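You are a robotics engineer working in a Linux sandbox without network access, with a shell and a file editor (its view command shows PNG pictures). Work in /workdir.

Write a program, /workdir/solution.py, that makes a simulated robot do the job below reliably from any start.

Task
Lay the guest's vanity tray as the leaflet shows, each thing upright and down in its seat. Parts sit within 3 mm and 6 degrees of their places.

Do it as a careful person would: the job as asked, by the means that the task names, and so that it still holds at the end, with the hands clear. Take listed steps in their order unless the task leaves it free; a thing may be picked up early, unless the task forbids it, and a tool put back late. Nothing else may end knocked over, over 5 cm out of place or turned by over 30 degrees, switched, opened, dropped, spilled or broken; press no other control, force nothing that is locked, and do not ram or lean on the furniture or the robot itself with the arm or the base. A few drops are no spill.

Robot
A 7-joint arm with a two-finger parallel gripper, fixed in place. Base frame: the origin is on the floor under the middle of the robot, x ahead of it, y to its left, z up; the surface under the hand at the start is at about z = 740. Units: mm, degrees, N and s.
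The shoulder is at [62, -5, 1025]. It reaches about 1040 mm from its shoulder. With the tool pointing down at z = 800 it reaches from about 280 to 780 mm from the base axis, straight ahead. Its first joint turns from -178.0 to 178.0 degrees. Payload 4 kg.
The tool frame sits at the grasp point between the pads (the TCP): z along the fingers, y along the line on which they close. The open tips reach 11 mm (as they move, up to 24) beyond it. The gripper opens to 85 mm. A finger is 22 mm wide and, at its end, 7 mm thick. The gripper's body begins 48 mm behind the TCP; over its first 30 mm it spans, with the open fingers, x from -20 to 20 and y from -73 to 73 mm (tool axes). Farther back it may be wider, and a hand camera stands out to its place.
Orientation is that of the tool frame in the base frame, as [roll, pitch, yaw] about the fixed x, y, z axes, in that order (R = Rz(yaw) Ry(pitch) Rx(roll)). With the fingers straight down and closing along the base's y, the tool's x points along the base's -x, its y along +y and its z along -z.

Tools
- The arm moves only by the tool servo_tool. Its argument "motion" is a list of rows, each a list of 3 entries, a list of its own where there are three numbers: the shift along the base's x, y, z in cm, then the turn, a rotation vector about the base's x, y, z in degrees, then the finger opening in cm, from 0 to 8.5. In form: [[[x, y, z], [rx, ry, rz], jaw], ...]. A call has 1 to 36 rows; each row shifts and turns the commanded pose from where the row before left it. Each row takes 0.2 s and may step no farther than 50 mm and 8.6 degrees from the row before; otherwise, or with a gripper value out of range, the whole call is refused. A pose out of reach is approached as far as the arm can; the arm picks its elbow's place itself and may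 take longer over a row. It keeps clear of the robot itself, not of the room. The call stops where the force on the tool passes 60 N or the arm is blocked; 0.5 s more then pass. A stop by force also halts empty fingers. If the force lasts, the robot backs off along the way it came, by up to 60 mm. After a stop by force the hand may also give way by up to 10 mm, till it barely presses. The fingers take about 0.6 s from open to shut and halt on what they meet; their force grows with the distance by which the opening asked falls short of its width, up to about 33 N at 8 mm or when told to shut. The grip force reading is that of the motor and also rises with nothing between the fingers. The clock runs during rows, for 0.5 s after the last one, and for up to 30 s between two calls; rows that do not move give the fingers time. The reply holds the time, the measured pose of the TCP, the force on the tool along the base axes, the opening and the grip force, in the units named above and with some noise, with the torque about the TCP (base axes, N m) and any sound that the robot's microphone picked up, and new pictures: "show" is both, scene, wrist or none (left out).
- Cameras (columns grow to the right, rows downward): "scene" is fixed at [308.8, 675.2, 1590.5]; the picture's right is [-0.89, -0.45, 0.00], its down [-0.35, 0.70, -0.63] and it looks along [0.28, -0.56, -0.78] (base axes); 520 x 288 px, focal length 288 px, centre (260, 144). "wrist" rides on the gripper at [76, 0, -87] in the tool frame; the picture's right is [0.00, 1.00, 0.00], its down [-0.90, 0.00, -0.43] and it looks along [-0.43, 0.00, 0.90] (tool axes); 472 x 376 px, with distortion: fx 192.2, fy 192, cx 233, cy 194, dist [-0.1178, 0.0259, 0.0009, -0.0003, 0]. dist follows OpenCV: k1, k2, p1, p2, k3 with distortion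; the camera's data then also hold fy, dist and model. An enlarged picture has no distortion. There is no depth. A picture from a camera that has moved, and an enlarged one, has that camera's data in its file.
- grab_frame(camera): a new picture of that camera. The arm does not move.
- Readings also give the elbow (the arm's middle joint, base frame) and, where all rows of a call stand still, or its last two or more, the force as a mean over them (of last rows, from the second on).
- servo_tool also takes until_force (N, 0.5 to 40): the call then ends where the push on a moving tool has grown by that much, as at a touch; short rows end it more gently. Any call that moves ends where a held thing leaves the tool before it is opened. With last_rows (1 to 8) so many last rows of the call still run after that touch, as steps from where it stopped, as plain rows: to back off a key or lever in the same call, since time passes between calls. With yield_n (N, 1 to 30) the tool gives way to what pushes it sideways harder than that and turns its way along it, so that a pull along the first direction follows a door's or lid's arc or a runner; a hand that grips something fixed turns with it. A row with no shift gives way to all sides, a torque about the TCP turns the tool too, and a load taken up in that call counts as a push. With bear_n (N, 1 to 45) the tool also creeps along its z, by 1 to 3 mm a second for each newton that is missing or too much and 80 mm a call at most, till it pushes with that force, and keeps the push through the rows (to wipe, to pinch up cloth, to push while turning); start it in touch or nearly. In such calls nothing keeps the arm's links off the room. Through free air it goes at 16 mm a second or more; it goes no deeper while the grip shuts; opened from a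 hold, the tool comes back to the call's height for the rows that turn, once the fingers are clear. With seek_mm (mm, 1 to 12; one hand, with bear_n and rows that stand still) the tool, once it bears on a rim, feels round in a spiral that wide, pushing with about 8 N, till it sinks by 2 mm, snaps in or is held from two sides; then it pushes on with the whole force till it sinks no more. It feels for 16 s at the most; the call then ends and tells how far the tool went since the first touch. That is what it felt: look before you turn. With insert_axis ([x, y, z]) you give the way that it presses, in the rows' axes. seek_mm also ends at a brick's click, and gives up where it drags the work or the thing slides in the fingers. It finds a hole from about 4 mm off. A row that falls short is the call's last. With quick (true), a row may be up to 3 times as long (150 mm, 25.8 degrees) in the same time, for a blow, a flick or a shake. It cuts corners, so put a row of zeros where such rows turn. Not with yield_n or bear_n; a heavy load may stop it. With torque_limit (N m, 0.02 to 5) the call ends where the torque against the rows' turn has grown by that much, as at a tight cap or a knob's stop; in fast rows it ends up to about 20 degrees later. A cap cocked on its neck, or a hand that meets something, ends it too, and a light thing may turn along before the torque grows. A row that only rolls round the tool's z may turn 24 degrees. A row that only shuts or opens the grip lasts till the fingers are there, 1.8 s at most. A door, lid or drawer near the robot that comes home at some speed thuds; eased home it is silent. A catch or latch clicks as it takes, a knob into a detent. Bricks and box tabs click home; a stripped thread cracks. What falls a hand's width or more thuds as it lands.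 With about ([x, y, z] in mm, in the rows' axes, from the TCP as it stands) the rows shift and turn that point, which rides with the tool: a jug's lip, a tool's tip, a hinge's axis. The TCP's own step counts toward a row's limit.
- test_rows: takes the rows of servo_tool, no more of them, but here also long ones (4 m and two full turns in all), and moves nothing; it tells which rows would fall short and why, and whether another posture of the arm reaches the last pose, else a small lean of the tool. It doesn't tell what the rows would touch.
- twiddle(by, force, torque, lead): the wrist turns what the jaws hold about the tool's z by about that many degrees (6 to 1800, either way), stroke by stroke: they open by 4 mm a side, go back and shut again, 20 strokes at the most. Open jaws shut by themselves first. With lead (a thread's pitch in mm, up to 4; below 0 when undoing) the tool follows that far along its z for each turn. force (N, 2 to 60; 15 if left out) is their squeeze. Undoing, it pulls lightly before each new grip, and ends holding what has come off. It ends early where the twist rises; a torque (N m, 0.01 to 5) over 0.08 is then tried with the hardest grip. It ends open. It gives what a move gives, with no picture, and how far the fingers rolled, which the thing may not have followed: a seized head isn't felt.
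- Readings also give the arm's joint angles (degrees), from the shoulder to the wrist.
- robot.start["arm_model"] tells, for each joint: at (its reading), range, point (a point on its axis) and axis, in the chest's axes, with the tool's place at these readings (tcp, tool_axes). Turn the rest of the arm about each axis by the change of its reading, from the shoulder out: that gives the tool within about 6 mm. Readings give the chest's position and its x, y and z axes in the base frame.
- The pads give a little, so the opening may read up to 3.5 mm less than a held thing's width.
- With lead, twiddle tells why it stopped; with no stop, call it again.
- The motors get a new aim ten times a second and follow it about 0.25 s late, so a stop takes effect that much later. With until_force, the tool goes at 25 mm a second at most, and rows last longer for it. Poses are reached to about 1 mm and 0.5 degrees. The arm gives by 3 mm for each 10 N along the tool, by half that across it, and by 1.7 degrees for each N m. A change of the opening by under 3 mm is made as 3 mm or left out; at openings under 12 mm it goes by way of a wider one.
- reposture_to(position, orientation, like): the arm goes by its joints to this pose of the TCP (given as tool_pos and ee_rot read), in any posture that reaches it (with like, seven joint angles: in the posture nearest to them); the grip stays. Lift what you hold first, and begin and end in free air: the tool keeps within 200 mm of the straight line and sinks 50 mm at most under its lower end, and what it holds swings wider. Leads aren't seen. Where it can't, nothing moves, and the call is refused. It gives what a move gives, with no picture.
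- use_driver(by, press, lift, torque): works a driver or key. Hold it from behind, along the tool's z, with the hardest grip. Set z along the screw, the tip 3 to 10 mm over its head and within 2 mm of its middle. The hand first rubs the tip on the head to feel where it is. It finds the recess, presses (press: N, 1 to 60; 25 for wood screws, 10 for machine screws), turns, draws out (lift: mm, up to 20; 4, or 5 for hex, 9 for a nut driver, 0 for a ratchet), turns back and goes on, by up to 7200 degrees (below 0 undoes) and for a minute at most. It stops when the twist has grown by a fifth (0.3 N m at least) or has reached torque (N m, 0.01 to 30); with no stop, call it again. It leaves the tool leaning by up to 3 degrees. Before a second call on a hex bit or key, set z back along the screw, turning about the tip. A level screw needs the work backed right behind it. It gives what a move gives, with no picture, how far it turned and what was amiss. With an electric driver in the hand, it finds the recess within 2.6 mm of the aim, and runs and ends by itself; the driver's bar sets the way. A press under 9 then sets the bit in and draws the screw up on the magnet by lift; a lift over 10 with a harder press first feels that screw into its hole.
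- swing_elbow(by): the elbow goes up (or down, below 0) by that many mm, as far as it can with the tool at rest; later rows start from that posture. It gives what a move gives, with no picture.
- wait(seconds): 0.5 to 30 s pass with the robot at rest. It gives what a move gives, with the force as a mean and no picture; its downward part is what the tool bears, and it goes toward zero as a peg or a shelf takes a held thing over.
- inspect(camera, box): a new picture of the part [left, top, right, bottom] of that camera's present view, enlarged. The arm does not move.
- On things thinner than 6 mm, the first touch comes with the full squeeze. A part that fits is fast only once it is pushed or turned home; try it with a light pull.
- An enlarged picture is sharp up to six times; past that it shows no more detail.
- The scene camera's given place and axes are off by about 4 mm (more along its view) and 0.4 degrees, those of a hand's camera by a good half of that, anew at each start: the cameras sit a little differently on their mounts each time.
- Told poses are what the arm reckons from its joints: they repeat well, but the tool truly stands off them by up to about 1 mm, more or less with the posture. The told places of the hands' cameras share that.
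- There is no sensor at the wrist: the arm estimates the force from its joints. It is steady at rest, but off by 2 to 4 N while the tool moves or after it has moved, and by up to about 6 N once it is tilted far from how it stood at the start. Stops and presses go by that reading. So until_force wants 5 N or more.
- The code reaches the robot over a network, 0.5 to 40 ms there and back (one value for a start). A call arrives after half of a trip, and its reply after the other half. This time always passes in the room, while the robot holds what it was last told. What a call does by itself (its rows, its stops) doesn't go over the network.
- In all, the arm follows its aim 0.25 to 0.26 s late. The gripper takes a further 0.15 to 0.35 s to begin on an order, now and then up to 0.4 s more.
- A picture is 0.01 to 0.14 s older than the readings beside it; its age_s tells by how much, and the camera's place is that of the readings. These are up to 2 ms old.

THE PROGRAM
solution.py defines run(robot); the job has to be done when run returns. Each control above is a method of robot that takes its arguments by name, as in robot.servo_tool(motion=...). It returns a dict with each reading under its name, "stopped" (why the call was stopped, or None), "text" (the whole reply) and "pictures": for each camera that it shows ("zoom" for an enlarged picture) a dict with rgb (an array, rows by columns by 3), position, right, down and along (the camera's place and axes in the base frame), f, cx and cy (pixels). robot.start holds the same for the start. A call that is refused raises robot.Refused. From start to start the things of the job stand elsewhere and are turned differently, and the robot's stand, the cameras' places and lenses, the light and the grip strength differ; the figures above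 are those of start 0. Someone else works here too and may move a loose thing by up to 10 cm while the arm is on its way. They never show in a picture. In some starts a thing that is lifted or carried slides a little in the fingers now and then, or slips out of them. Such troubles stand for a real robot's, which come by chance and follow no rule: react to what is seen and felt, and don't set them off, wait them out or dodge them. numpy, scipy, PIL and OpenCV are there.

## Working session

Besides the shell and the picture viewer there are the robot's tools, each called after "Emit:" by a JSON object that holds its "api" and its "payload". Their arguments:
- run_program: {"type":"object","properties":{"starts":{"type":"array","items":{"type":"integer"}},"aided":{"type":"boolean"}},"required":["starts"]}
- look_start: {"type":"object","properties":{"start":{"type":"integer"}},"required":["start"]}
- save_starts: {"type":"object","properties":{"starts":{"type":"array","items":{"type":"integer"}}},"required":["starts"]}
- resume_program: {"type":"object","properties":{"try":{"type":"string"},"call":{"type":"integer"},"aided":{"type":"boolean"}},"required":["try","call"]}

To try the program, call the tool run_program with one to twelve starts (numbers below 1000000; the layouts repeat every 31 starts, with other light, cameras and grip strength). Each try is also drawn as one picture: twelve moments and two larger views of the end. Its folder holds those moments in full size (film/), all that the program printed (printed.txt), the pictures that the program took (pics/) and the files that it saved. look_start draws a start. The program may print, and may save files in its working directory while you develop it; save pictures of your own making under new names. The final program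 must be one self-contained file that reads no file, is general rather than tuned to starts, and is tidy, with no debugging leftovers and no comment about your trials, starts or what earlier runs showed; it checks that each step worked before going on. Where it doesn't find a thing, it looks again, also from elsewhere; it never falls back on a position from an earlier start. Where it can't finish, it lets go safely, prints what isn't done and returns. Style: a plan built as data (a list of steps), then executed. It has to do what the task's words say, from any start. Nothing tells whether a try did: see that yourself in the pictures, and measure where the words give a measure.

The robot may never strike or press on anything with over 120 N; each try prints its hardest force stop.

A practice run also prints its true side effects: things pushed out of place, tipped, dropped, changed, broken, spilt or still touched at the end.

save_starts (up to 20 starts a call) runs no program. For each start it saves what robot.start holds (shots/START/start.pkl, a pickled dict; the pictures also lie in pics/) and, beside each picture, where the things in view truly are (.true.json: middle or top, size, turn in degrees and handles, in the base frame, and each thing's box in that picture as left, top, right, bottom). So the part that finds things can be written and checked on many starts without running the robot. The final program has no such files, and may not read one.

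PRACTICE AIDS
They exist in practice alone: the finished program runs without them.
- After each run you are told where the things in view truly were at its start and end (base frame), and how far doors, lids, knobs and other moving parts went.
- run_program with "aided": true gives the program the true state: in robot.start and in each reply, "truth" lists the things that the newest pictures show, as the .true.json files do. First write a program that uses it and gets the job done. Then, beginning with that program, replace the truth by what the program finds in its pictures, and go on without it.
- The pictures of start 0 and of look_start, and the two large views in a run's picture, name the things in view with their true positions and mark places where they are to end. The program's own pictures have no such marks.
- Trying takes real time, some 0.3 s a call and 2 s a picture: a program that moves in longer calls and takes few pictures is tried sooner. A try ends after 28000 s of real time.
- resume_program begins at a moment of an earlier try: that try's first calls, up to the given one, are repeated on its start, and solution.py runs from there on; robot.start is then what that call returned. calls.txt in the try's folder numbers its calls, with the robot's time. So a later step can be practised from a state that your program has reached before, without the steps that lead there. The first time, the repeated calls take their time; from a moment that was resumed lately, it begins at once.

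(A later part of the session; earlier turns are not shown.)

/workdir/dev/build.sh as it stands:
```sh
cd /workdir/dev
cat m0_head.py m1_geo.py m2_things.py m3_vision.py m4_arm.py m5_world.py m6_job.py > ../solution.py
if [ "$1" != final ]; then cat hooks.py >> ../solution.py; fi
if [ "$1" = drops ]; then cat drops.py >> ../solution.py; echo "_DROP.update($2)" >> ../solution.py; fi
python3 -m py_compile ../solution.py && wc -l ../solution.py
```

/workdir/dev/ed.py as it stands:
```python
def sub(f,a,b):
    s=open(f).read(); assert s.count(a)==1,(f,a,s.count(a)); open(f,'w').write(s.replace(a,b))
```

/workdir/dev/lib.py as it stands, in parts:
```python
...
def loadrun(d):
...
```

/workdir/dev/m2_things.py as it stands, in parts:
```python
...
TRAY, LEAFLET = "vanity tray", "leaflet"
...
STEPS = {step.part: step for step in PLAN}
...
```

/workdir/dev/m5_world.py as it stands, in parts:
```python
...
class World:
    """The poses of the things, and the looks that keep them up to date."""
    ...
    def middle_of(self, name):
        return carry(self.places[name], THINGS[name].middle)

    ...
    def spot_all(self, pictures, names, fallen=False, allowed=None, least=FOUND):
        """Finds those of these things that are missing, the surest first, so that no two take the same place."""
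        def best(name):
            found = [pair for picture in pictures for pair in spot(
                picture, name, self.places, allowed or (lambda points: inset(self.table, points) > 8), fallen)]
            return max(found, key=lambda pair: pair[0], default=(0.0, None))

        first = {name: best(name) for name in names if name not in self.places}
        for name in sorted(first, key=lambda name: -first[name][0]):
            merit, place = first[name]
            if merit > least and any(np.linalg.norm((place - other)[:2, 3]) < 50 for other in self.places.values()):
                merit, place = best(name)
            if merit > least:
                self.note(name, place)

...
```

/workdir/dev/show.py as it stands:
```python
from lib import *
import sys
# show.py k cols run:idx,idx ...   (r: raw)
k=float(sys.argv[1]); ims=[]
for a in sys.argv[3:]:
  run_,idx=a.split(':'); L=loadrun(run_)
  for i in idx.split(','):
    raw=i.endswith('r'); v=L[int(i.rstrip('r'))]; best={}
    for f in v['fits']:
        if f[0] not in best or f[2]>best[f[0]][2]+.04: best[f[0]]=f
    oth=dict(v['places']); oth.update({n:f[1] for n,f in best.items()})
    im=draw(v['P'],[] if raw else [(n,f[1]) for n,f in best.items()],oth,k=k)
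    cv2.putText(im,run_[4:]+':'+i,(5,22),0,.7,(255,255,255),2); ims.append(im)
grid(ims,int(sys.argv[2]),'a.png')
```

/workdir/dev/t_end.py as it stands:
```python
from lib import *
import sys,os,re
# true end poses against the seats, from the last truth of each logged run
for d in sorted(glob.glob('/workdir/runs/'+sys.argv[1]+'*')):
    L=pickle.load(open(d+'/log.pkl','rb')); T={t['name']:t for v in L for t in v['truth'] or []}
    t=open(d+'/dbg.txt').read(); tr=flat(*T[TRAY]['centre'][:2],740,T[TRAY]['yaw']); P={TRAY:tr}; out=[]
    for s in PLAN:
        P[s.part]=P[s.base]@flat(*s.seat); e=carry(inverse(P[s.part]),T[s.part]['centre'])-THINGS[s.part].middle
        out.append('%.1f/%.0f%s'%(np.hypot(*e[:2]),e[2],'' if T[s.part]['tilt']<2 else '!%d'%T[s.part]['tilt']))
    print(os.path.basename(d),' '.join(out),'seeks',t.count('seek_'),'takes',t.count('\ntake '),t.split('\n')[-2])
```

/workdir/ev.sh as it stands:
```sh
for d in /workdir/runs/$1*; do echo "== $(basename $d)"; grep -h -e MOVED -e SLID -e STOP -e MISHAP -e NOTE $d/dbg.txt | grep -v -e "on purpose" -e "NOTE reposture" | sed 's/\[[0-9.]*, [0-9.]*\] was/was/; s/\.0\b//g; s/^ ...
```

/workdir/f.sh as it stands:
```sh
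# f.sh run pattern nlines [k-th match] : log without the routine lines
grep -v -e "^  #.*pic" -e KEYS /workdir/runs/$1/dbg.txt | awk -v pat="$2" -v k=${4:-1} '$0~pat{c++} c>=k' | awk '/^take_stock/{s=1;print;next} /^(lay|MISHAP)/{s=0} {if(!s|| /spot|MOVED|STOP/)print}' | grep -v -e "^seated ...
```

Emit:
{"api": "run_program", "payload": {"starts": [73,74,75,76,77,78,79,80,81,93,94,95], "aided": true}}

```text
start 73: the program ran to its end; ended at 334 s after 203 calls; force stops 0; side effects: none; picture: runs/025_start73/film.png
truly, at the start (base frame, mm): vanity tray middle [662.0, 14.0, 751.0], turned -94.0 degrees; divider strip middle [679.0, 263.0, 762.0], turned -154.0 degrees; soap rest middle [586.0, 318.0, 756.0], turned -64.0 degrees; guest soap middle [693.0, 371.0, 760.0], turned -64.0 degrees; lotion miniature middle [626.0, -179.0, 785.0], turned -88.0 degrees; cotton jar middle [715.0, -269.0, 780.0], turned -88.0 degrees; jar stopper middle [625.0, -273.0, 759.0], turned -88.0 degrees; pumice stone middle [553.0, -219.0, 758.0], turned -88.0 degrees; rinsing cup middle [711.0, -175.0, 786.0], turned -88.0 degrees; jar parts tray middle [638.0, -225.0, 746.0], turned -88.0 degrees
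truly, at the end (base frame, mm): vanity tray middle [663.0, 14.0, 751.0], turned -93.0 degrees; divider strip middle [656.0, 14.0, 764.0], turned -93.0 degrees; soap rest middle [717.0, 60.0, 758.0], turned -93.0 degrees; guest soap middle [718.0, 60.0, 766.0], turned -92.0 degrees; lotion miniature middle [715.0, 8.0, 787.0], turned -76.0 degrees; cotton jar middle [712.0, -48.0, 782.0], turned -91.0 degrees; jar stopper middle [712.0, -48.0, 825.0], turned -61.0 degrees; pumice stone middle [605.0, -24.0, 760.0], turned 87.0 degrees; rinsing cup middle [610.0, 67.0, 788.0], turned -61.0 degrees; jar parts tray middle [638.0, -225.0, 746.0], turned -88.0 degrees; soap parts tray middle [655.0, 313.0, 748.0], turned -64.0 degrees
The tray is laid.

start 74: the program ran to its end; ended at 340 s after 202 calls; force stops 0; side effects: none; picture: runs/025_start74/film.png
truly, at the start (base frame, mm): vanity tray middle [543.0, 134.0, 751.0], turned -88.0 degrees; divider strip middle [499.0, 334.0, 762.0], turned -169.0 degrees; soap rest middle [422.0, 411.0, 756.0], turned -79.0 degrees; guest soap middle [540.0, 434.0, 760.0], turned -79.0 degrees; lotion miniature middle [541.0, -86.0, 785.0], turned -86.0 degrees; cotton jar middle [633.0, -174.0, 780.0], turned -86.0 degrees; jar stopper middle [543.0, -180.0, 759.0], turned -86.0 degrees; pumice stone middle [469.0, -128.0, 758.0], turned -86.0 degrees; rinsing cup middle [626.0, -80.0, 786.0], turned -86.0 degrees; soap parts tray middle [488.0, 388.0, 748.0], turned -79.0 degrees
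truly, at the end (base frame, mm): vanity tray middle [544.0, 135.0, 751.0], turned -88.0 degrees; divider strip middle [538.0, 134.0, 764.0], turned -88.0 degrees; soap rest middle [594.0, 186.0, 758.0], turned -88.0 degrees; guest soap middle [595.0, 186.0, 766.0], turned -88.0 degrees; lotion miniature middle [596.0, 134.0, 787.0], turned -70.0 degrees; cotton jar middle [598.0, 77.0, 782.0], turned -9.0 degrees; jar stopper middle [597.0, 77.0, 825.0], turned -69.0 degrees; pumice stone middle [489.0, 91.0, 760.0], turned 92.0 degrees; rinsing cup middle [487.0, 183.0, 788.0], turned -55.0 degrees; jar parts tray middle [555.0, -132.0, 746.0], turned -86.0 degrees; soap parts tray middle [488.0, 388.0, 748.0], turned -79.0 degrees; vanity tray leaflet middle [885.0, 190.0, 873.0], turned -73.0 degrees
The tray is laid.

start 75: the program ran to its end; ended at 342 s after 198 calls; force stops 0; side effects: none; picture: runs/025_start75/film.png
truly, at the start (base frame, mm): vanity tray middle [718.0, 125.0, 751.0], turned -89.0 degrees; divider strip middle [640.0, 317.0, 762.0], turned -176.0 degrees; soap rest middle [573.0, 402.0, 756.0], turned -86.0 degrees; guest soap middle [693.0, 412.0, 760.0], turned -86.0 degrees; lotion miniature middle [698.0, -87.0, 785.0], turned -75.0 degrees; cotton jar middle [804.0, -156.0, 780.0], turned -75.0 degrees; jar stopper middle [717.0, -179.0, 759.0], turned -75.0 degrees; pumice stone middle [635.0, -143.0, 758.0], turned -75.0 degrees; rinsing cup middle [780.0, -65.0, 786.0], turned -75.0 degrees; jar parts tray middle [720.0, -130.0, 746.0], turned -75.0 degrees
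truly, at the end (base frame, mm): vanity tray middle [718.0, 125.0, 751.0], turned -88.0 degrees; divider strip middle [711.0, 125.0, 764.0], turned -88.0 degrees; soap rest middle [768.0, 176.0, 758.0], turned -88.0 degrees; guest soap middle [768.0, 176.0, 766.0], turned -88.0 degrees; lotion miniature middle [770.0, 124.0, 787.0], turned -58.0 degrees; cotton jar middle [771.0, 67.0, 782.0], turned 1.0 degrees; jar stopper middle [771.0, 67.0, 825.0], turned -59.0 degrees; pumice stone middle [663.0, 81.0, 760.0], turned 92.0 degrees; rinsing cup middle [661.0, 173.0, 788.0], turned -58.0 degrees; soap parts tray middle [636.0, 372.0, 748.0], turned -86.0 degrees; jar parts tray middle [720.0, -130.0, 746.0], turned -75.0 degrees
The tray is laid.

start 76: the program ran to its end; ended at 332 s after 200 calls; force stops 0; side effects: none; picture: runs/025_start76/film.png
truly, at the start (base frame, mm): vanity tray middle [587.0, 120.0, 751.0], turned -94.0 degrees; divider strip middle [551.0, 305.0, 762.0], turned 179.0 degrees; soap rest middle [493.0, 395.0, 756.0], turned -91.0 degrees; guest soap middle [613.0, 394.0, 760.0], turned -91.0 degrees; lotion miniature middle [610.0, -104.0, 785.0], turned -80.0 degrees; cotton jar middle [709.0, -183.0, 780.0], turned -80.0 degrees; jar stopper middle [621.0, -198.0, 759.0], turned -80.0 degrees; pumice stone middle [542.0, -153.0, 758.0], turned -80.0 degrees; rinsing cup middle [694.0, -90.0, 786.0], turned -80.0 degrees; jar parts tray middle [627.0, -149.0, 746.0], turned -80.0 degrees; vanity tray leaflet middle [937.0, 23.0, 873.0], turned -81.0 degrees
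truly, at the end (base frame, mm): vanity tray middle [587.0, 120.0, 751.0], turned -94.0 degrees; divider strip middle [580.0, 121.0, 764.0], turned -94.0 degrees; soap rest middle [642.0, 167.0, 758.0], turned -94.0 degrees; guest soap middle [641.0, 167.0, 766.0], turned -94.0 degrees; lotion miniature middle [639.0, 114.0, 787.0], turned -69.0 degrees; cotton jar middle [635.0, 58.0, 782.0], turned -6.0 degrees; jar stopper middle [635.0, 58.0, 825.0], turned -55.0 degrees; pumice stone middle [529.0, 83.0, 760.0], turned 86.0 degrees; rinsing cup middle [535.0, 175.0, 788.0], turned -49.0 degrees; soap parts tray middle [552.0, 360.0, 748.0], turned -91.0 degrees; jar parts tray middle [628.0, -149.0, 746.0], turned -80.0 degrees
The tray is laid.

start 77: the program ran to its end; ended at 358 s after 214 calls; force stops 0; side effects: none; picture: runs/025_start77/film.png
truly, at the start (base frame, mm): vanity tray middle [695.0, 97.0, 751.0], turned -74.0 degrees; divider strip middle [645.0, 340.0, 762.0], turned 161.0 degrees; soap rest middle [618.0, 444.0, 756.0], turned -109.0 degrees; guest soap middle [731.0, 405.0, 760.0], turned -109.0 degrees; lotion miniature middle [690.0, -137.0, 785.0], turned -81.0 degrees; cotton jar middle [789.0, -216.0, 780.0], turned -81.0 degrees; jar stopper middle [700.0, -231.0, 759.0], turned -81.0 degrees; pumice stone middle [622.0, -185.0, 758.0], turned -81.0 degrees; rinsing cup middle [774.0, -124.0, 786.0], turned -81.0 degrees
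truly, at the end (base frame, mm): vanity tray middle [695.0, 97.0, 751.0], turned -74.0 degrees; divider strip middle [688.0, 94.0, 764.0], turned 106.0 degrees; soap rest middle [730.0, 158.0, 758.0], turned -74.0 degrees; guest soap middle [729.0, 159.0, 766.0], turned -74.0 degrees; lotion miniature middle [745.0, 108.0, 787.0], turned -50.0 degrees; cotton jar middle [760.0, 53.0, 782.0], turned -95.0 degrees; jar stopper middle [760.0, 53.0, 825.0], turned -65.0 degrees; pumice stone middle [652.0, 40.0, 760.0], turned -74.0 degrees; rinsing cup middle [627.0, 129.0, 788.0], turned -51.0 degrees; soap parts tray middle [663.0, 392.0, 748.0], turned -109.0 degrees
The tray is laid.

start 78: the program ran to its end; ended at 356 s after 210 calls; force stops 0; side effects: none; picture: runs/025_start78/film.png
truly, at the start (base frame, mm): vanity tray middle [636.0, 104.0, 751.0], turned -90.0 degrees; divider strip middle [587.0, 320.0, 762.0], turned 158.0 degrees; soap rest middle [565.0, 426.0, 756.0], turned -112.0 degrees; guest soap middle [676.0, 381.0, 760.0], turned -112.0 degrees; lotion miniature middle [674.0, -170.0, 785.0], turned -94.0 degrees; cotton jar middle [752.0, -269.0, 780.0], turned -94.0 degrees; jar stopper middle [663.0, -263.0, 759.0], turned -94.0 degrees; pumice stone middle [596.0, -202.0, 758.0], turned -94.0 degrees; rinsing cup middle [759.0, -175.0, 786.0], turned -94.0 degrees; soap parts tray middle [608.0, 371.0, 748.0], turned -112.0 degrees
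truly, at the end (base frame, mm): vanity tray middle [637.0, 104.0, 751.0], turned -89.0 degrees; divider strip middle [630.0, 103.0, 764.0], turned -90.0 degrees; soap rest middle [688.0, 154.0, 758.0], turned -89.0 degrees; guest soap middle [688.0, 154.0, 766.0], turned -89.0 degrees; lotion miniature middle [689.0, 101.0, 787.0], turned -78.0 degrees; cotton jar middle [690.0, 45.0, 782.0], turned -2.0 degrees; jar stopper middle [689.0, 45.0, 825.0], turned -63.0 degrees; pumice stone middle [581.0, 62.0, 760.0], turned 91.0 degrees; rinsing cup middle [581.0, 153.0, 788.0], turned -63.0 degrees; jar parts tray middle [681.0, -217.0, 746.0], turned -94.0 degrees; soap parts tray middle [608.0, 371.0, 748.0], turned -112.0 degrees
The tray is laid.

start 79: the program ran to its end; ended at 334 s after 195 calls; force stops 0; side effects: none; picture: runs/025_start79/film.png
truly, at the start (base frame, mm): vanity tray middle [635.0, 120.0, 751.0], turned -90.0 degrees; divider strip middle [581.0, 294.0, 762.0], turned 178.0 degrees; soap rest middle [523.0, 386.0, 756.0], turned -92.0 degrees; guest soap middle [643.0, 383.0, 760.0], turned -92.0 degrees; lotion miniature middle [638.0, -104.0, 785.0], turned -70.0 degrees; cotton jar middle [749.0, -165.0, 780.0], turned -70.0 degrees; jar stopper middle [665.0, -195.0, 759.0], turned -70.0 degrees; pumice stone middle [580.0, -164.0, 758.0], turned -70.0 degrees; rinsing cup middle [718.0, -76.0, 786.0], turned -70.0 degrees; soap parts tray middle [582.0, 349.0, 748.0], turned -92.0 degrees
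truly, at the end (base frame, mm): vanity tray middle [636.0, 120.0, 751.0], turned -90.0 degrees; divider strip middle [629.0, 120.0, 764.0], turned -90.0 degrees; soap rest middle [687.0, 170.0, 758.0], turned -90.0 degrees; guest soap middle [687.0, 170.0, 766.0], turned -90.0 degrees; lotion miniature middle [688.0, 118.0, 787.0], turned -55.0 degrees; cotton jar middle [688.0, 61.0, 782.0], turned 4.0 degrees; jar stopper middle [688.0, 61.0, 825.0], turned -56.0 degrees; pumice stone middle [579.0, 78.0, 760.0], turned 90.0 degrees; rinsing cup middle [581.0, 171.0, 788.0], turned -56.0 degrees; jar parts tray middle [663.0, -145.0, 746.0], turned -70.0 degrees; soap parts tray middle [582.0, 349.0, 748.0], turned -92.0 degrees
The tray is laid.

start 80: the program ran to its end; ended at 331 s after 196 calls; force stops 0; side effects: none; picture: runs/025_start80/film.png
truly, at the start (base frame, mm): vanity tray middle [649.0, 85.0, 751.0], turned -81.0 degrees; divider strip middle [629.0, 317.0, 762.0], turned -166.0 degrees; soap rest middle [549.0, 389.0, 756.0], turned -76.0 degrees; guest soap middle [665.0, 419.0, 760.0], turned -76.0 degrees; lotion miniature middle [649.0, -129.0, 785.0], turned -84.0 degrees; cotton jar middle [744.0, -213.0, 780.0], turned -84.0 degrees; jar stopper middle [655.0, -223.0, 759.0], turned -84.0 degrees; pumice stone middle [579.0, -174.0, 758.0], turned -84.0 degrees; rinsing cup middle [734.0, -119.0, 786.0], turned -84.0 degrees; soap parts tray middle [615.0, 370.0, 748.0], turned -76.0 degrees
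truly, at the end (base frame, mm): vanity tray middle [649.0, 85.0, 751.0], turned -81.0 degrees; divider strip middle [643.0, 84.0, 764.0], turned 98.0 degrees; soap rest middle [693.0, 142.0, 758.0], turned -82.0 degrees; guest soap middle [693.0, 142.0, 766.0], turned -82.0 degrees; lotion miniature middle [701.0, 90.0, 787.0], turned -60.0 degrees; cotton jar middle [709.0, 35.0, 782.0], turned 0.0 degrees; jar stopper middle [709.0, 35.0, 825.0], turned -60.0 degrees; pumice stone middle [600.0, 35.0, 760.0], turned -82.0 degrees; rinsing cup middle [587.0, 126.0, 788.0], turned -60.0 degrees; jar parts tray middle [665.0, -174.0, 746.0], turned -84.0 degrees; soap parts tray middle [615.0, 370.0, 748.0], turned -76.0 degrees
The tray is laid.

start 81: the program ran to its end; ended at 382 s after 231 calls; force stops 0; side effects: none; picture: runs/025_start81/film.png
truly, at the start (base frame, mm): vanity tray middle [647.0, 139.0, 751.0], turned -97.0 degrees; divider strip middle [651.0, 357.0, 762.0], turned -171.0 degrees; soap rest middle [579.0, 437.0, 756.0], turned -81.0 degrees; guest soap middle [697.0, 454.0, 760.0], turned -81.0 degrees; lotion miniature middle [644.0, -125.0, 785.0], turned -104.0 degrees; cotton jar middle [703.0, -238.0, 780.0], turned -104.0 degrees; jar stopper middle [615.0, -215.0, 759.0], turned -104.0 degrees; pumice stone middle [562.0, -143.0, 758.0], turned -104.0 degrees; rinsing cup middle [726.0, -146.0, 786.0], turned -104.0 degrees; jar parts tray middle [642.0, -173.0, 746.0], turned -104.0 degrees
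truly, at the end (base frame, mm): vanity tray middle [649.0, 139.0, 751.0], turned -97.0 degrees; divider strip middle [642.0, 140.0, 764.0], turned -97.0 degrees; soap rest middle [705.0, 181.0, 758.0], turned -97.0 degrees; guest soap middle [706.0, 181.0, 766.0], turned -97.0 degrees; lotion miniature middle [700.0, 129.0, 787.0], turned -97.0 degrees; cotton jar middle [693.0, 74.0, 782.0], turned -7.0 degrees; jar stopper middle [694.0, 74.0, 825.0], turned -81.0 degrees; pumice stone middle [589.0, 103.0, 760.0], turned 83.0 degrees; rinsing cup middle [600.0, 195.0, 788.0], turned -67.0 degrees; soap parts tray middle [643.0, 411.0, 748.0], turned -81.0 degrees
Trouble: the pumice stone is gone from its place.
The tray is laid.

start 93: the program ran to its end; ended at 333 s after 197 calls; force stops 0; side effects: none; picture: runs/025_start93/film.png
truly, at the start (base frame, mm): vanity tray middle [605.0, 93.0, 751.0], turned -94.0 degrees; divider strip middle [573.0, 299.0, 762.0], turned 172.0 degrees; soap rest middle [526.0, 396.0, 756.0], turned -98.0 degrees; guest soap middle [645.0, 380.0, 760.0], turned -98.0 degrees; lotion miniature middle [583.0, -188.0, 785.0], turned -93.0 degrees; cotton jar middle [664.0, -286.0, 780.0], turned -93.0 degrees; jar stopper middle [574.0, -282.0, 759.0], turned -93.0 degrees; pumice stone middle [507.0, -222.0, 758.0], turned -93.0 degrees; rinsing cup middle [668.0, -192.0, 786.0], turned -93.0 degrees; soap parts tray middle [581.0, 353.0, 748.0], turned -98.0 degrees
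truly, at the end (base frame, mm): vanity tray middle [606.0, 94.0, 751.0], turned -94.0 degrees; divider strip middle [599.0, 94.0, 764.0], turned -94.0 degrees; soap rest middle [660.0, 140.0, 758.0], turned -94.0 degrees; guest soap middle [661.0, 139.0, 766.0], turned -94.0 degrees; lotion miniature middle [657.0, 87.0, 787.0], turned -81.0 degrees; cotton jar middle [653.0, 31.0, 782.0], turned -7.0 degrees; jar stopper middle [652.0, 31.0, 825.0], turned -67.0 degrees; pumice stone middle [547.0, 57.0, 760.0], turned 86.0 degrees; rinsing cup middle [554.0, 147.0, 788.0], turned -67.0 degrees; jar parts tray middle [591.0, -236.0, 746.0], turned -93.0 degrees; soap parts tray middle [581.0, 353.0, 748.0], turned -98.0 degrees
The tray is laid.

start 94: the program ran to its end; ended at 333 s after 201 calls; force stops 0; side effects: none; picture: runs/025_start94/film.png
truly, at the start (base frame, mm): vanity tray middle [609.0, 213.0, 751.0], turned -89.0 degrees; divider strip middle [555.0, 433.0, 762.0], turned 170.0 degrees; soap rest middle [512.0, 532.0, 756.0], turned -100.0 degrees; guest soap middle [630.0, 511.0, 760.0], turned -100.0 degrees; lotion miniature middle [594.0, -26.0, 785.0], turned -79.0 degrees; cotton jar middle [696.0, -102.0, 780.0], turned -79.0 degrees; jar stopper middle [607.0, -119.0, 759.0], turned -79.0 degrees; pumice stone middle [528.0, -77.0, 758.0], turned -79.0 degrees; rinsing cup middle [677.0, -10.0, 786.0], turned -79.0 degrees; jar parts tray middle [613.0, -70.0, 746.0], turned -79.0 degrees
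truly, at the end (base frame, mm): vanity tray middle [610.0, 215.0, 751.0], turned -89.0 degrees; divider strip middle [603.0, 215.0, 764.0], turned -89.0 degrees; soap rest middle [661.0, 267.0, 758.0], turned -89.0 degrees; guest soap middle [661.0, 267.0, 766.0], turned -89.0 degrees; lotion miniature middle [662.0, 214.0, 787.0], turned -78.0 degrees; cotton jar middle [662.0, 158.0, 782.0], turned -2.0 degrees; jar stopper middle [663.0, 157.0, 825.0], turned -47.0 degrees; pumice stone middle [556.0, 172.0, 760.0], turned 91.0 degrees; rinsing cup middle [554.0, 264.0, 788.0], turned -48.0 degrees; soap parts tray middle [565.0, 487.0, 748.0], turned -100.0 degrees; jar parts tray middle [613.0, -70.0, 746.0], turned -79.0 degrees
The tray is laid.

start 95: the program ran to its end; ended at 407 s after 234 calls; force stops 0; side effects: none; picture: runs/025_start95/film.png
truly, at the start (base frame, mm): vanity tray middle [544.0, 154.0, 751.0], turned -98.0 degrees; divider strip middle [525.0, 378.0, 762.0], turned 171.0 degrees; soap rest middle [480.0, 476.0, 756.0], turned -99.0 degrees; guest soap middle [598.0, 457.0, 760.0], turned -99.0 degrees; lotion miniature middle [552.0, -126.0, 785.0], turned -90.0 degrees; cotton jar middle [637.0, -219.0, 780.0], turned -90.0 degrees; jar stopper middle [547.0, -220.0, 759.0], turned -90.0 degrees; pumice stone middle [477.0, -163.0, 758.0], turned -90.0 degrees; rinsing cup middle [637.0, -125.0, 786.0], turned -90.0 degrees; jar parts tray middle [562.0, -173.0, 746.0], turned -90.0 degrees
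truly, at the end (base frame, mm): vanity tray middle [545.0, 155.0, 751.0], turned -98.0 degrees; divider strip middle [538.0, 155.0, 764.0], turned -99.0 degrees; soap rest middle [603.0, 196.0, 758.0], turned -99.0 degrees; guest soap middle [603.0, 196.0, 766.0], turned -98.0 degrees; lotion miniature middle [595.0, 145.0, 787.0], turned -38.0 degrees; cotton jar middle [586.0, 89.0, 782.0], turned -9.0 degrees; jar stopper middle [587.0, 90.0, 825.0], turned -60.0 degrees; pumice stone middle [483.0, 122.0, 760.0], turned 81.0 degrees; rinsing cup middle [497.0, 212.0, 788.0], turned -54.0 degrees; jar parts tray middle [562.0, -173.0, 746.0], turned -90.0 degrees; soap parts tray middle [533.0, 432.0, 748.0], turned -99.0 degrees
Trouble: the part slipped out of the fingers.
The tray is laid.
```

```bash
cd /workdir; bash ev.sh 025 20 | grep -v -e SLID -e "left the tool" -e "^MISHAP put the part slip" -e "^MOVED.*tilt 0" | cut -c1-90 | tr '\n' ';' | sed 's/== 025_/\n/g'; echo; cd dev; python3 t_end.py 025 | cut -c10-70; cd ..; bash f.sh 025_start81 "^lay pumice" 14 1 130
```

```text
start73;
start74;NOTE approach false soap rest;
start75;
start76;
start77;NOTE centred;
start78;
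start79;
start80;
start81;NOTE approach false guest soap;NOTE no grasp;NOTE lean 15 opening 85 target [495, -5, 740] yaw 89.3 tilt 0;MISHAP approach the pumice stone is gone from its place;NOTE seated false pumice stone;
start93;
start94;
start95;NOTE seated false pumice stone;NOTE seated false pumice stone;
73 0.4/0 1.3/0 1.9/0 1.3/0 1.2/0 1.2/0 1.0/0 0.3/-0 seeks 0 t
74 1.3/0 1.1/0 1.9/0 1.0/0 1.3/0 0.8/0 0.5/0 0.7/-0 seeks 0 t
75 0.2/0 1.1/0 1.1/0 1.0/0 0.8/0 0.8/0 0.5/0 0.7/-0 seeks 0 t
76 0.5/0 0.9/0 0.8/0 1.4/0 1.3/0 1.3/0 1.3/0 1.3/-0 seeks 0 t
77 1.1/0 1.1/0 1.2/0 0.2/0 1.4/0 1.4/0 1.4/0 0.7/-0 seeks 0 t
78 0.9/0 1.2/0 1.2/0 1.3/0 1.3/0 0.9/0 1.2/0 0.9/-0 seeks 0 t
79 0.0/0 0.0/0 0.0/0 1.4/0 1.0/0 1.0/0 1.0/0 1.4/-0 seeks 0 t
80 0.9/0 1.5/0 1.5/0 1.2/0 0.5/0 0.5/0 0.4/0 1.2/-0 seeks 0 t
81 0.2/0 1.6/0 1.4/0 1.1/0 0.6/0 1.6/0 1.3/0 0.7/-0 seeks 0 t
93 0.5/0 0.5/0 1.5/0 0.6/0 0.6/0 1.0/0 1.0/0 0.9/-0 seeks 0 t
94 0.1/0 1.4/0 1.4/0 1.5/0 1.1/0 1.0/0 1.3/0 0.9/-0 seeks 0 t
95 1.0/0 1.5/0 1.5/0 0.1/0 1.4/0 0.6/0 1.1/0 0.6/-0 seeks 0 t
lay pumice stone
grasp_for_seat pumice stone
   NOTE no grasp
move_aside pumice stone
grasp_for_table pumice stone
   NOTE lean 15 opening 85 target [495.0, -5.0, 740.0] yaw 89.3 tilt 0.0
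approach pumice stone
  #158 t=261 10 [764.1, -200.2, 904.8] [-179.8, -14.9, -62.1] F [0.7, -0.6, -0.3] op 85.0 J-6,60,18,35,-5,75,-47  
      fit pumice stone (5, 5, 0, 0, 0, 5) q=0.07/0.03 [769.0, -208.3, 744.0] yaw 27.8 tilt 0.0 by [2.2, -4.1, 0.0]
MISHAP approach the pumice stone is gone from its place
free_hand
take_stock
      spot pumice stone 1.79 [562.7, -141.0, 736.1] yaw 75.3 tilt 0.0
      spot pumice stone 1.41 [549.2, -136.4, 765.4] yaw 72.7 tilt 90.0
```

```bash
cd /workdir; sed -n '1,/^lay /p' runs/025_start81/dbg.txt | grep -e "spot pumice" -e "spot rinsing" -e "spot cotton" -e pic | cut -c1-90 | head -20; cd dev; python3 show.py 1 3 025_start81:1r,2r,3r
```

```text
  #2 pic 0
  #4 pic 1
  #6 pic 2
      spot cotton jar 1.83 [704.9, -238.5, 743.1] yaw 0.0 tilt 0.0
      spot pumice stone 1.04 [777.5, -134.7, 744.0] yaw 107.8 tilt 0.0
      spot pumice stone 1.42 [766.8, -204.2, 744.0] yaw 28.0 tilt 0.0
      spot rinsing cup 1.87 [728.7, -146.8, 742.8] yaw 0.0 tilt 0.0
      spot rinsing cup 1.66 [728.6, -148.8, 742.8] yaw 0.0 tilt 0.0
  #8 pic 3
  #10 pic 4
  #12 pic 5
```

View /workdir/v/a.png

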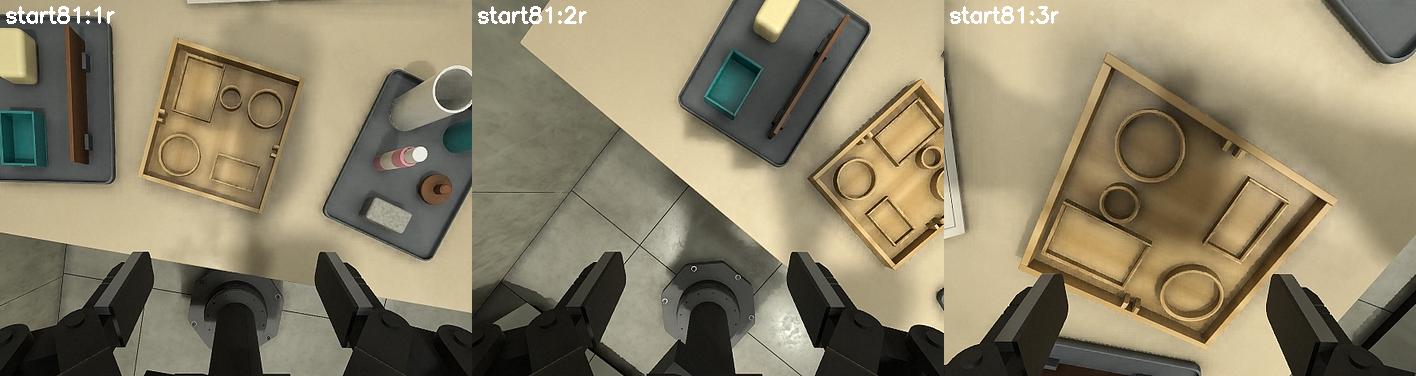

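```bash
cd /workdir/dev; python3 - <<'E'
from ed import sub
sub('m5_world.py','''        for name in sorted(first, key=lambda name: -first[name][0]):
            merit, place = first[name]
            if merit > least and any(np.linalg.norm((place - other)[:2, 3]) < 50 for other in self.places.values()):
                merit, place = best(name)
''','''        for rank, name in enumerate(sorted(first, key=lambda name: -first[name][0])):
            merit, place = best(name) if rank else first[name]
''')
E
cat > t_survey.py <<'E'
from lib import *
import sys
from multiprocessing import Pool
def one(d):
    L=loadrun(d.split('/')[-1]); T={}
    for v in L[:12]:
        for n,t in v['T'].items(): T.setdefault(n,t)
    w=World.__new__(World); w.places={}; w.laid={}; w.table=L[-1]['table']; P=[v['P'] for v in L[:3]]
    for p in P: p.camera=P[0].camera
    t=time.process_time(); w.spot_all(P,[TRAY]+list(STEPS)); out=[]
    for n in [TRAY]+list(STEPS):
        if n not in w.places: out.append(n+' missing')
        elif n in T and np.linalg.norm(w.middle_of(n)[:2]-T[n]['centre'][:2])>9: out.append(n+' off %.0f'%np.linalg.norm(w.middle_of(n)[:2]-T[n]['centre'][:2]))
    return d[14:],out,time.process_time()-t
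if __name__=='__main__':
    R=Pool(2).map(one,sorted(sum([glob.glob('/workdir/runs/'+a+'*') for a in sys.argv[1:]],[])))
    print(len(R),'cpu',np.mean([r[2] for r in R])); [print(r[:2]) for r in R if r[1]]
E
OMP_NUM_THREADS=1 python3 t_survey.py 020 021 023 024 025
```

```text
43 cpu 12.02118115172093
('020_start33', ['pumice stone missing'])
('020_start35', ['pumice stone off 338'])
('020_start37', ['pumice stone off 303'])
('020_start40', ['guest soap off 10'])
('021_start43', ['pumice stone missing'])
('021_start44', ['guest soap off 10', 'cotton jar off 12'])
('021_start45', ['pumice stone missing'])
('024_start64', ['pumice stone missing'])
('024_start66', ['pumice stone missing'])
('024_start68', ['guest soap off 14'])
('024_start69', ['pumice stone missing'])
('024_start71', ['guest soap off 9'])
('025_start75', ['cotton jar off 9'])
('025_start95', ['pumice stone off 339'])
```

```bash
cd /workdir/dev; sed -i "s/w.places={}; w.laid/w.places={n:p for n,p in L[2]['places'].items() if n==LEAFLET}; w.laid/; s/>9: out/>16: out/; s/out.append(n+' off %.0f'%np.linalg.norm(w.middle_of(n)\[:2\]-T\[n\]\['centre'\]\[:2\]))/out.append((n,w.middle_of(n).round()))/" t_survey.py; OMP_NUM_THREADS=1 python3 t_survey.py 020 021 023 024 025 019 016 014 013
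```

```text
63 cpu 11.872411171984126
('024_start69', ['pumice stone missing'])
```

```bash
cd /workdir/dev; cp m*.py old/c5/; bash build.sh drops "p=0.4,far=0.3,least=20,tilt=45,striptilt=1,seed=3"
```

```text
1756 ../solution.py
```

Emit:
{"api": "run_program", "payload": {"starts": [5,11,97,99,101,103], "aided": true}}

```text
start 5: the program ran to its end; ended at 758 s after 416 calls; force stops 0; side effects: none; picture: runs/026_start5/film.png
truly, at the start (base frame, mm): vanity tray middle [605.0, 103.0, 751.0], turned -74.0 degrees; divider strip middle [573.0, 298.0, 762.0], turned 178.0 degrees; soap rest middle [517.0, 390.0, 756.0], turned -92.0 degrees; guest soap middle [637.0, 386.0, 760.0], turned -92.0 degrees; lotion miniature middle [569.0, -168.0, 785.0], turned -79.0 degrees; cotton jar middle [671.0, -244.0, 780.0], turned -79.0 degrees; jar stopper middle [583.0, -262.0, 759.0], turned -79.0 degrees; pumice stone middle [503.0, -219.0, 758.0], turned -79.0 degrees; rinsing cup middle [653.0, -152.0, 786.0], turned -79.0 degrees; jar parts tray middle [588.0, -213.0, 746.0], turned -79.0 degrees
truly, at the end (base frame, mm): vanity tray middle [607.0, 102.0, 751.0], turned -75.0 degrees; divider strip middle [600.0, 100.0, 764.0], turned 105.0 degrees; soap rest middle [643.0, 164.0, 758.0], turned -75.0 degrees; guest soap middle [643.0, 165.0, 766.0], turned -76.0 degrees; lotion miniature middle [657.0, 113.0, 787.0], turned -49.0 degrees; cotton jar middle [672.0, 59.0, 782.0], turned 173.0 degrees; jar stopper middle [673.0, 59.0, 825.0], turned -49.0 degrees; pumice stone middle [564.0, 47.0, 760.0], turned -75.0 degrees; rinsing cup middle [540.0, 136.0, 788.0], turned -48.0 degrees; jar parts tray middle [588.0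, -213.0, 746.0], turned -79.0 degrees; soap parts tray middle [573.0, 348.0, 748.0], turned -90.0 degrees
Trouble: dropped on purpose.
Trouble: the soap rest cannot be made out.
Trouble: the soap rest cannot be made out.
Trouble: dropped on purpose.
Trouble: dropped on purpose.
Trouble: dropped on purpose.
The tray is laid.

start 11: the program ran to its end; ended at 962 s after 519 calls; force stops 0; side effects: none; picture: runs/026_start11/film.png
truly, at the start (base frame, mm): vanity tray middle [662.0, 14.0, 751.0], turned -94.0 degrees; divider strip middle [679.0, 263.0, 762.0], turned -154.0 degrees; soap rest middle [586.0, 318.0, 756.0], turned -64.0 degrees; guest soap middle [694.0, 370.0, 760.0], turned -64.0 degrees; lotion miniature middle [626.0, -179.0, 785.0], turned -88.0 degrees; cotton jar middle [715.0, -269.0, 780.0], turned -88.0 degrees; jar stopper middle [625.0, -273.0, 759.0], turned -88.0 degrees; pumice stone middle [553.0, -219.0, 758.0], turned -88.0 degrees; rinsing cup middle [711.0, -175.0, 786.0], turned -88.0 degrees; soap parts tray middle [655.0, 313.0, 748.0], turned -64.0 degrees
truly, at the end (base frame, mm): vanity tray middle [663.0, 14.0, 751.0], turned -94.0 degrees; divider strip middle [656.0, 13.0, 764.0], turned -94.0 degrees; soap rest middle [718.0, 60.0, 758.0], turned -94.0 degrees; guest soap middle [718.0, 60.0, 766.0], turned -94.0 degrees; lotion miniature middle [688.0, -140.0, 763.0], turned 121.0 degrees; cotton jar middle [710.0, -49.0, 782.0], turned -69.0 degrees; jar stopper middle [710.0, -50.0, 825.0], turned -62.0 degrees; pumice stone middle [604.0, -24.0, 760.0], turned 87.0 degrees; rinsing cup middle [611.0, 67.0, 788.0], turned -51.0 degrees; jar parts tray middle [638.0, -226.0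, 746.0], turned -88.0 degrees; soap parts tray middle [655.0, 313.0, 748.0], turned -64.0 degrees
Trouble: dropped on purpose.
Trouble: dropped on purpose.
Trouble: the fingers did not close on the lotion miniature.
Trouble: the fingers did not close on the lotion miniature.
Trouble: the fingers did not close on the lotion miniature.
Trouble: the fingers did not close on the lotion miniature.
Trouble: the fingers did not close on the lotion miniature.
Trouble: the fingers did not close on the lotion miniature.
Trouble: dropped on purpose.
Trouble: dropped on purpose.
Not laid: lotion miniature.

start 97: the program ran to its end; ended at 952 s after 505 calls; force stops 0; side effects: none; picture: runs/026_start97/film.png
truly, at the start (base frame, mm): vanity tray middle [608.0, 17.0, 751.0], turned -91.0 degrees; divider strip middle [602.0, 231.0, 762.0], turned -159.0 degrees; soap rest middle [514.0, 293.0, 756.0], turned -69.0 degrees; guest soap middle [626.0, 336.0, 760.0], turned -69.0 degrees; lotion miniature middle [608.0, -210.0, 785.0], turned -92.0 degrees; cotton jar middle [689.0, -308.0, 780.0], turned -92.0 degrees; jar stopper middle [599.0, -304.0, 759.0], turned -92.0 degrees; pumice stone middle [532.0, -244.0, 758.0], turned -92.0 degrees; rinsing cup middle [693.0, -214.0, 786.0], turned -92.0 degrees; soap parts tray middle [582.0, 282.0, 748.0], turned -69.0 degrees; vanity tray leaflet middle [907.0, -16.0, 873.0], turned -90.0 degrees; jar parts tray middle [616.0, -258.0, 746.0], turned -92.0 degrees
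truly, at the end (base frame, mm): vanity tray middle [609.0, 17.0, 751.0], turned -91.0 degrees; divider strip middle [601.0, 18.0, 764.0], turned -91.0 degrees; soap rest middle [661.0, 66.0, 758.0], turned -91.0 degrees; guest soap middle [661.0, 66.0, 766.0], turned -91.0 degrees; lotion miniature middle [660.0, 13.0, 787.0], turned 142.0 degrees; cotton jar middle [659.0, -44.0, 782.0], turned -72.0 degrees; jar stopper middle [659.0, -44.0, 825.0], turned -41.0 degrees; pumice stone middle [552.0, -24.0, 760.0], turned -91.0 degrees; rinsing cup middle [554.0, 69.0, 788.0], turned -65.0 degrees; soap parts tray middle [582.0, 282.0, 748.0], turned -69.0 degrees; jar parts tray middle [628.0, -224.0, 746.0], turned -89.0 degrees
Trouble: dropped on purpose.
Trouble: the fingers did not close on the lotion miniature.
Trouble: the fingers did not close on the lotion miniature.
Trouble: the fingers did not close on the lotion miniature.
Trouble: the fingers did not close on the lotion miniature.
Trouble: dropped on purpose.
Trouble: dropped on purpose.
Trouble: dropped on purpose.
The tray is laid.

start 99: the program ran to its end; ended at 677 s after 367 calls; force stops 0; side effects: none; picture: runs/026_start99/film.png
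truly, at the start (base frame, mm): vanity tray middle [591.0, 73.0, 751.0], turned -73.0 degrees; divider strip middle [561.0, 288.0, 762.0], turned -173.0 degrees; soap rest middle [490.0, 369.0, 756.0], turned -83.0 degrees; guest soap middle [609.0, 385.0, 760.0], turned -83.0 degrees; lotion miniature middle [592.0, -165.0, 785.0], turned -101.0 degrees; cotton jar middle [659.0, -273.0, 780.0], turned -101.0 degrees; jar stopper middle [570.0, -256.0, 759.0], turned -101.0 degrees; pumice stone middle [512.0, -188.0, 758.0], turned -101.0 degrees; rinsing cup middle [676.0, -181.0, 786.0], turned -101.0 degrees; soap parts tray middle [554.0, 342.0, 748.0], turned -83.0 degrees
truly, at the end (base frame, mm): vanity tray middle [591.0, 73.0, 751.0], turned -73.0 degrees; divider strip middle [585.0, 71.0, 764.0], turned 107.0 degrees; soap rest middle [627.0, 135.0, 758.0], turned -73.0 degrees; guest soap middle [626.0, 135.0, 766.0], turned -73.0 degrees; lotion miniature middle [642.0, 85.0, 787.0], turned -2.0 degrees; cotton jar middle [658.0, 31.0, 782.0], turned -84.0 degrees; jar stopper middle [659.0, 30.0, 825.0], turned -69.0 degrees; pumice stone middle [550.0, 16.0, 760.0], turned -73.0 degrees; rinsing cup middle [523.0, 104.0, 788.0], turned -69.0 degrees; soap parts tray middle [554.0, 342.0, 748.0], turned -83.0 degrees; jar parts tray middle [594.0, -213.0, 746.0], turned -101.0 degrees
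Trouble: dropped on purpose.
Trouble: the fingers did not close on the lotion miniature.
Trouble: the fingers did not close on the lotion miniature.
Trouble: the part slipped out of the fingers.
Trouble: the fingers did not close on the lotion miniature.
The tray is laid.

start 101: the program ran to its end; ended at 558 s after 312 calls; force stops 0; side effects: none; picture: runs/026_start101/film.png
truly, at the start (base frame, mm): vanity tray middle [561.0, 165.0, 751.0], turned -97.0 degrees; divider strip middle [472.0, 384.0, 762.0], turned 161.0 degrees; soap rest middle [444.0, 489.0, 756.0], turned -109.0 degrees; guest soap middle [558.0, 450.0, 760.0], turned -109.0 degrees; lotion miniature middle [528.0, -84.0, 785.0], turned -70.0 degrees; cotton jar middle [639.0, -144.0, 780.0], turned -70.0 degrees; jar stopper middle [555.0, -175.0, 759.0], turned -70.0 degrees; pumice stone middle [469.0, -145.0, 758.0], turned -70.0 degrees; rinsing cup middle [608.0, -56.0, 786.0], turned -70.0 degrees; soap parts tray middle [490.0, 436.0, 748.0], turned -109.0 degrees
truly, at the end (base frame, mm): vanity tray middle [562.0, 166.0, 751.0], turned -97.0 degrees; divider strip middle [555.0, 167.0, 764.0], turned -97.0 degrees; soap rest middle [619.0, 209.0, 758.0], turned -97.0 degrees; guest soap middle [618.0, 209.0, 766.0], turned 84.0 degrees; lotion miniature middle [613.0, 156.0, 787.0], turned -17.0 degrees; cotton jar middle [605.0, 101.0, 782.0], turned -14.0 degrees; jar stopper middle [606.0, 100.0, 825.0], turned -66.0 degrees; pumice stone middle [501.0, 131.0, 760.0], turned 83.0 degrees; rinsing cup middle [512.0, 223.0, 788.0], turned -33.0 degrees; jar parts tray middle [553.0, -125.0, 746.0], turned -70.0 degrees; soap parts tray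 middle [490.0, 436.0, 748.0], turned -109.0 degrees
Trouble: dropped on purpose.
Trouble: dropped on purpose.
Trouble: dropped on purpose.
The tray is laid.

start 103: the program ran to its end; ended at 619 s after 343 calls; force stops 0; side effects: none; picture: runs/026_start103/film.png
truly, at the start (base frame, mm): vanity tray middle [610.0, 129.0, 751.0], turned -92.0 degrees; divider strip middle [569.0, 333.0, 762.0], turned 170.0 degrees; soap rest middle [524.0, 431.0, 756.0], turned -100.0 degrees; guest soap middle [643.0, 411.0, 760.0], turned -100.0 degrees; lotion miniature middle [585.0, -92.0, 785.0], turned -99.0 degrees; cotton jar middle [654.0, -198.0, 780.0], turned -99.0 degrees; jar stopper middle [565.0, -184.0, 759.0], turned -99.0 degrees; pumice stone middle [505.0, -117.0, 758.0], turned -99.0 degrees; rinsing cup middle [669.0, -106.0, 786.0], turned -99.0 degrees; soap parts tray middle [578.0, 387.0, 748.0], turned -100.0 degrees
truly, at the end (base frame, mm): vanity tray middle [610.0, 129.0, 751.0], turned -92.0 degrees; divider strip middle [604.0, 130.0, 764.0], turned -92.0 degrees; soap rest middle [663.0, 178.0, 758.0], turned -92.0 degrees; guest soap middle [663.0, 177.0, 766.0], turned -92.0 degrees; lotion miniature middle [661.0, 124.0, 787.0], turned -87.0 degrees; cotton jar middle [659.0, 69.0, 782.0], turned -11.0 degrees; jar stopper middle [659.0, 70.0, 825.0], turned -71.0 degrees; pumice stone middle [553.0, 89.0, 760.0], turned 88.0 degrees; rinsing cup middle [557.0, 181.0, 788.0], turned -136.0 degrees; jar parts tray middle [588.0, -140.0, 746.0], turned -99.0 degrees; soap parts tray middle [578.0, 387.0, 748.0], turned -100.0 degrees
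Trouble: dropped on purpose.
Trouble: dropped on purpose.
The tray is laid.
```

```bash
cd /workdir; for s in 11 97 99; do echo "== $s"; grep -B14 "did not close" runs/026_start$s/dbg.txt | grep -e "NOTE lean" -e " op .*J" -e "TRUTH" -e MOVED -e MISHAP -e "fit lotion" | awk '/MISHAP/{print p3; print p2; print p1; n++; if(n>2)exit} {p3=p2;p2=p1;p1=$0}' | sed 's/ J[-0-9,]*//' | cut -c1-140; done; bash f.sh 026_start11 "^grasp_for_table lotion" 16 2 150
```

```text
== 11
  #178 t=335 4 until=8 [715.3, -111.3, 798.9] [179.9, 4.6, 47.9] F [1.0, 0.2, 1.1] op 42.8  
  #179 t=336 1 [715.3, -111.3, 799.1] [179.8, 4.6, 48.4] F [0.6, 0.3, 1.5] op 8.0  
      MOVED lotion miniature [690.0, -139.0, 764.0] yaw 127.0 tilt 86 [744.0, 784.0] was [692.0, -137.0, 763.0]
      fit lotion miniature (5, 5, 0, 0, 0, 5) q=0.86/0.61 [661.6, -168.4, 756.3] yaw 136.3 tilt 80.2 by [-0.6, 0.4, 0.0]
  #220 t=423 9 until=8 [712.8, -115.8, 779.0] [179.9, 5.3, 46.4] F [0.4, 2.8, 2.2] op 30.8  
  #221 t=424 1 [712.7, -115.8, 778.9] [179.9, 5.3, 46.4] F [0.2, 3.1, 2.4] op 25.6  
      fit lotion miniature (5, 5, 0, 0, 0, 5) q=0.80/0.57 [661.9, -168.3, 757.0] yaw 136.7 tilt 80.5 by [-0.3, 0.5, 0.0]
  #248 t=478 9 until=8 [712.0, -115.7, 779.9] [180.0, 5.3, 46.6] F [-0.4, 0.3, 1.3] op 30.8  
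  #249 t=478 1 [712.1, -115.7, 780.1] [180.0, 5.3, 46.6] F [-0.4, 0.2, 1.6] op 25.6  
== 97
      TRUTH cotton jar [689.0, -306.0, 780.0] yaw -92.0 tilt 0 [744.0, 816.0] was [689.0, -308.0, 780.0]
      TRUTH rinsing cup [693.0, -212.0, 786.0] yaw -92.0 tilt 0 [744.0, 829.0] was [693.0, -214.0, 786.0]
      TRUTH jar parts tray [616.0, -256.0, 746.0] yaw -92.0 tilt 0 [740.0, 753.0] was [616.0, -258.0, 746.0]
      fit lotion miniature (5, 5, 0, 0, 0, 5) q=0.65/0.42 [647.6, -146.1, 753.4] yaw 87.2 tilt 90.0 by [0.2, 0.0, 0.0]
  #144 t=264 7 until=8 [659.1, -147.4, 773.8] [-179.7, -45.0, -3.2] F [0.4, -1.6, -2.3] op 50.0  
  #145 t=270 1 [659.2, -147.3, 774.0] [179.9, -44.8, -2.8] F [1.0, -1.3, -2.7] op 28.8  
  #173 t=327 1 [659.5, -148.0, 795.9] [179.7, -44.9, -2.5] F [0.2, -0.7, -1.9] op 50.4  
  #174 t=329 7 until=8 [659.2, -148.0, 772.8] [179.7, -44.9, -2.5] F [0.1, 0.0, -1.7] op 50.4  
  #175 t=334 1 [659.6, -147.6, 774.1] [-179.8, -45.1, -2.8] F [1.1, -2.5, -0.9] op 28.8  
== 99
  #114 t=203 11 until=8 [602.0, -46.1, 776.5] [-179.9, 32.8, 83.0] F [-1.4, 0.0, 1.9] op 43.2  
  #115 t=205 1 [602.7, -44.8, 776.8] [179.8, 32.9, 83.0] F [-0.9, 1.0, 1.4] op 10.1 stopped in row 1: 
      MOVED lotion miniature [603.0, -100.0, 762.0] yaw 47.0 tilt 109 [733.0, 791.0] was [596.0, -94.0, 761.0]
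  #142 t=255 11 until=8 [603.5, -50.3, 776.1] [179.9, -31.8, -80.4] F [-0.8, -1.5, 0.3] op 43.6  
  #143 t=257 1 [603.6, -50.3, 778.0] [-179.8, -31.9, -80.5] F [-1.6, 0.9, 6.1] op 11.5  
      MOVED lotion miniature [615.0, -98.0, 761.0] yaw 30.0 tilt 107 [731.0, 791.0] was [611.0, -97.0, 761.0]
      fit lotion miniature (5, 5, 0, 0, 0, 5) q=0.80/0.57 [740.0, -93.0, 752.9] yaw -146.9 tilt 90.0 by [-0.1, 0.3, 0.0]
  #203 t=371 7 until=8 [696.9, -28.3, 774.3] [-180.0, 14.9, 123.2] F [-0.4, 0.4, 0.3] op 43.6  
  #204 t=372 1 [696.9, -28.3, 774.3] [-180.0, 14.9, 123.2] F [-0.6, 0.2, 0.4] op 25.2  
grasp_for_table lotion miniature
   NOTE no grasp
   NOTE move_aside false lotion miniature
move_aside rinsing cup
grasp_for_table rinsing cup
   NOTE lean 45 opening 80 target [620.0, 320.0, 744.0] yaw 59.7 tilt 0.0
approach rinsing cup
  #202 t=382 23 [708.1, -174.3, 906.3] [179.6, -45.1, -29.7] F [2.1, 0.4, 0.3] op 80.4 J-9,37,-2,101,94,16,-110  
      fit rinsing cup (5, 5, 0, 0, 0, 0) q=0.78/0.58 [711.0, -174.3, 742.7] yaw 0.0 tilt 0.0 by [-0.9, 1.0, 0.0]
  #204 t=383 3 [708.2, -172.7, 852.1] [-179.8, -45.0, -30.2] F [1.5, 0.3, -1.3] op 80.4 J-14,43,-9,102,115,22,-129  
      fit rinsing cup (5, 5, 0, 0, 0, 0) q=0.82/0.55 [711.2, -174.0, 742.7] yaw 0.0 tilt 0.0 by [0.1, 0.3, 0.0]
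  #206 t=387 15 until=8 [707.8, -173.4, 788.9] [-179.8, -44.9, -30.2] F [2.1, -0.5, 1.4] op 80.4 J-17,52,-14,103,128,30,-140  
take rinsing cup
  #207 t=388 1 [707.7, -173.2, 788.9] [-179.8, -45.0, -30.2] F [2.3, 0.3, 1.0] op 56.0 J-17,52,-14,103,128,30,-140  
set_down
  #208 t=390 6 [708.2, -172.5, 847.7] [-179.8, -45.0, -30.2] F [1.0, 1.0, -2.2] op 56.0 J-14,44,-9,102,116,22,-130  
```

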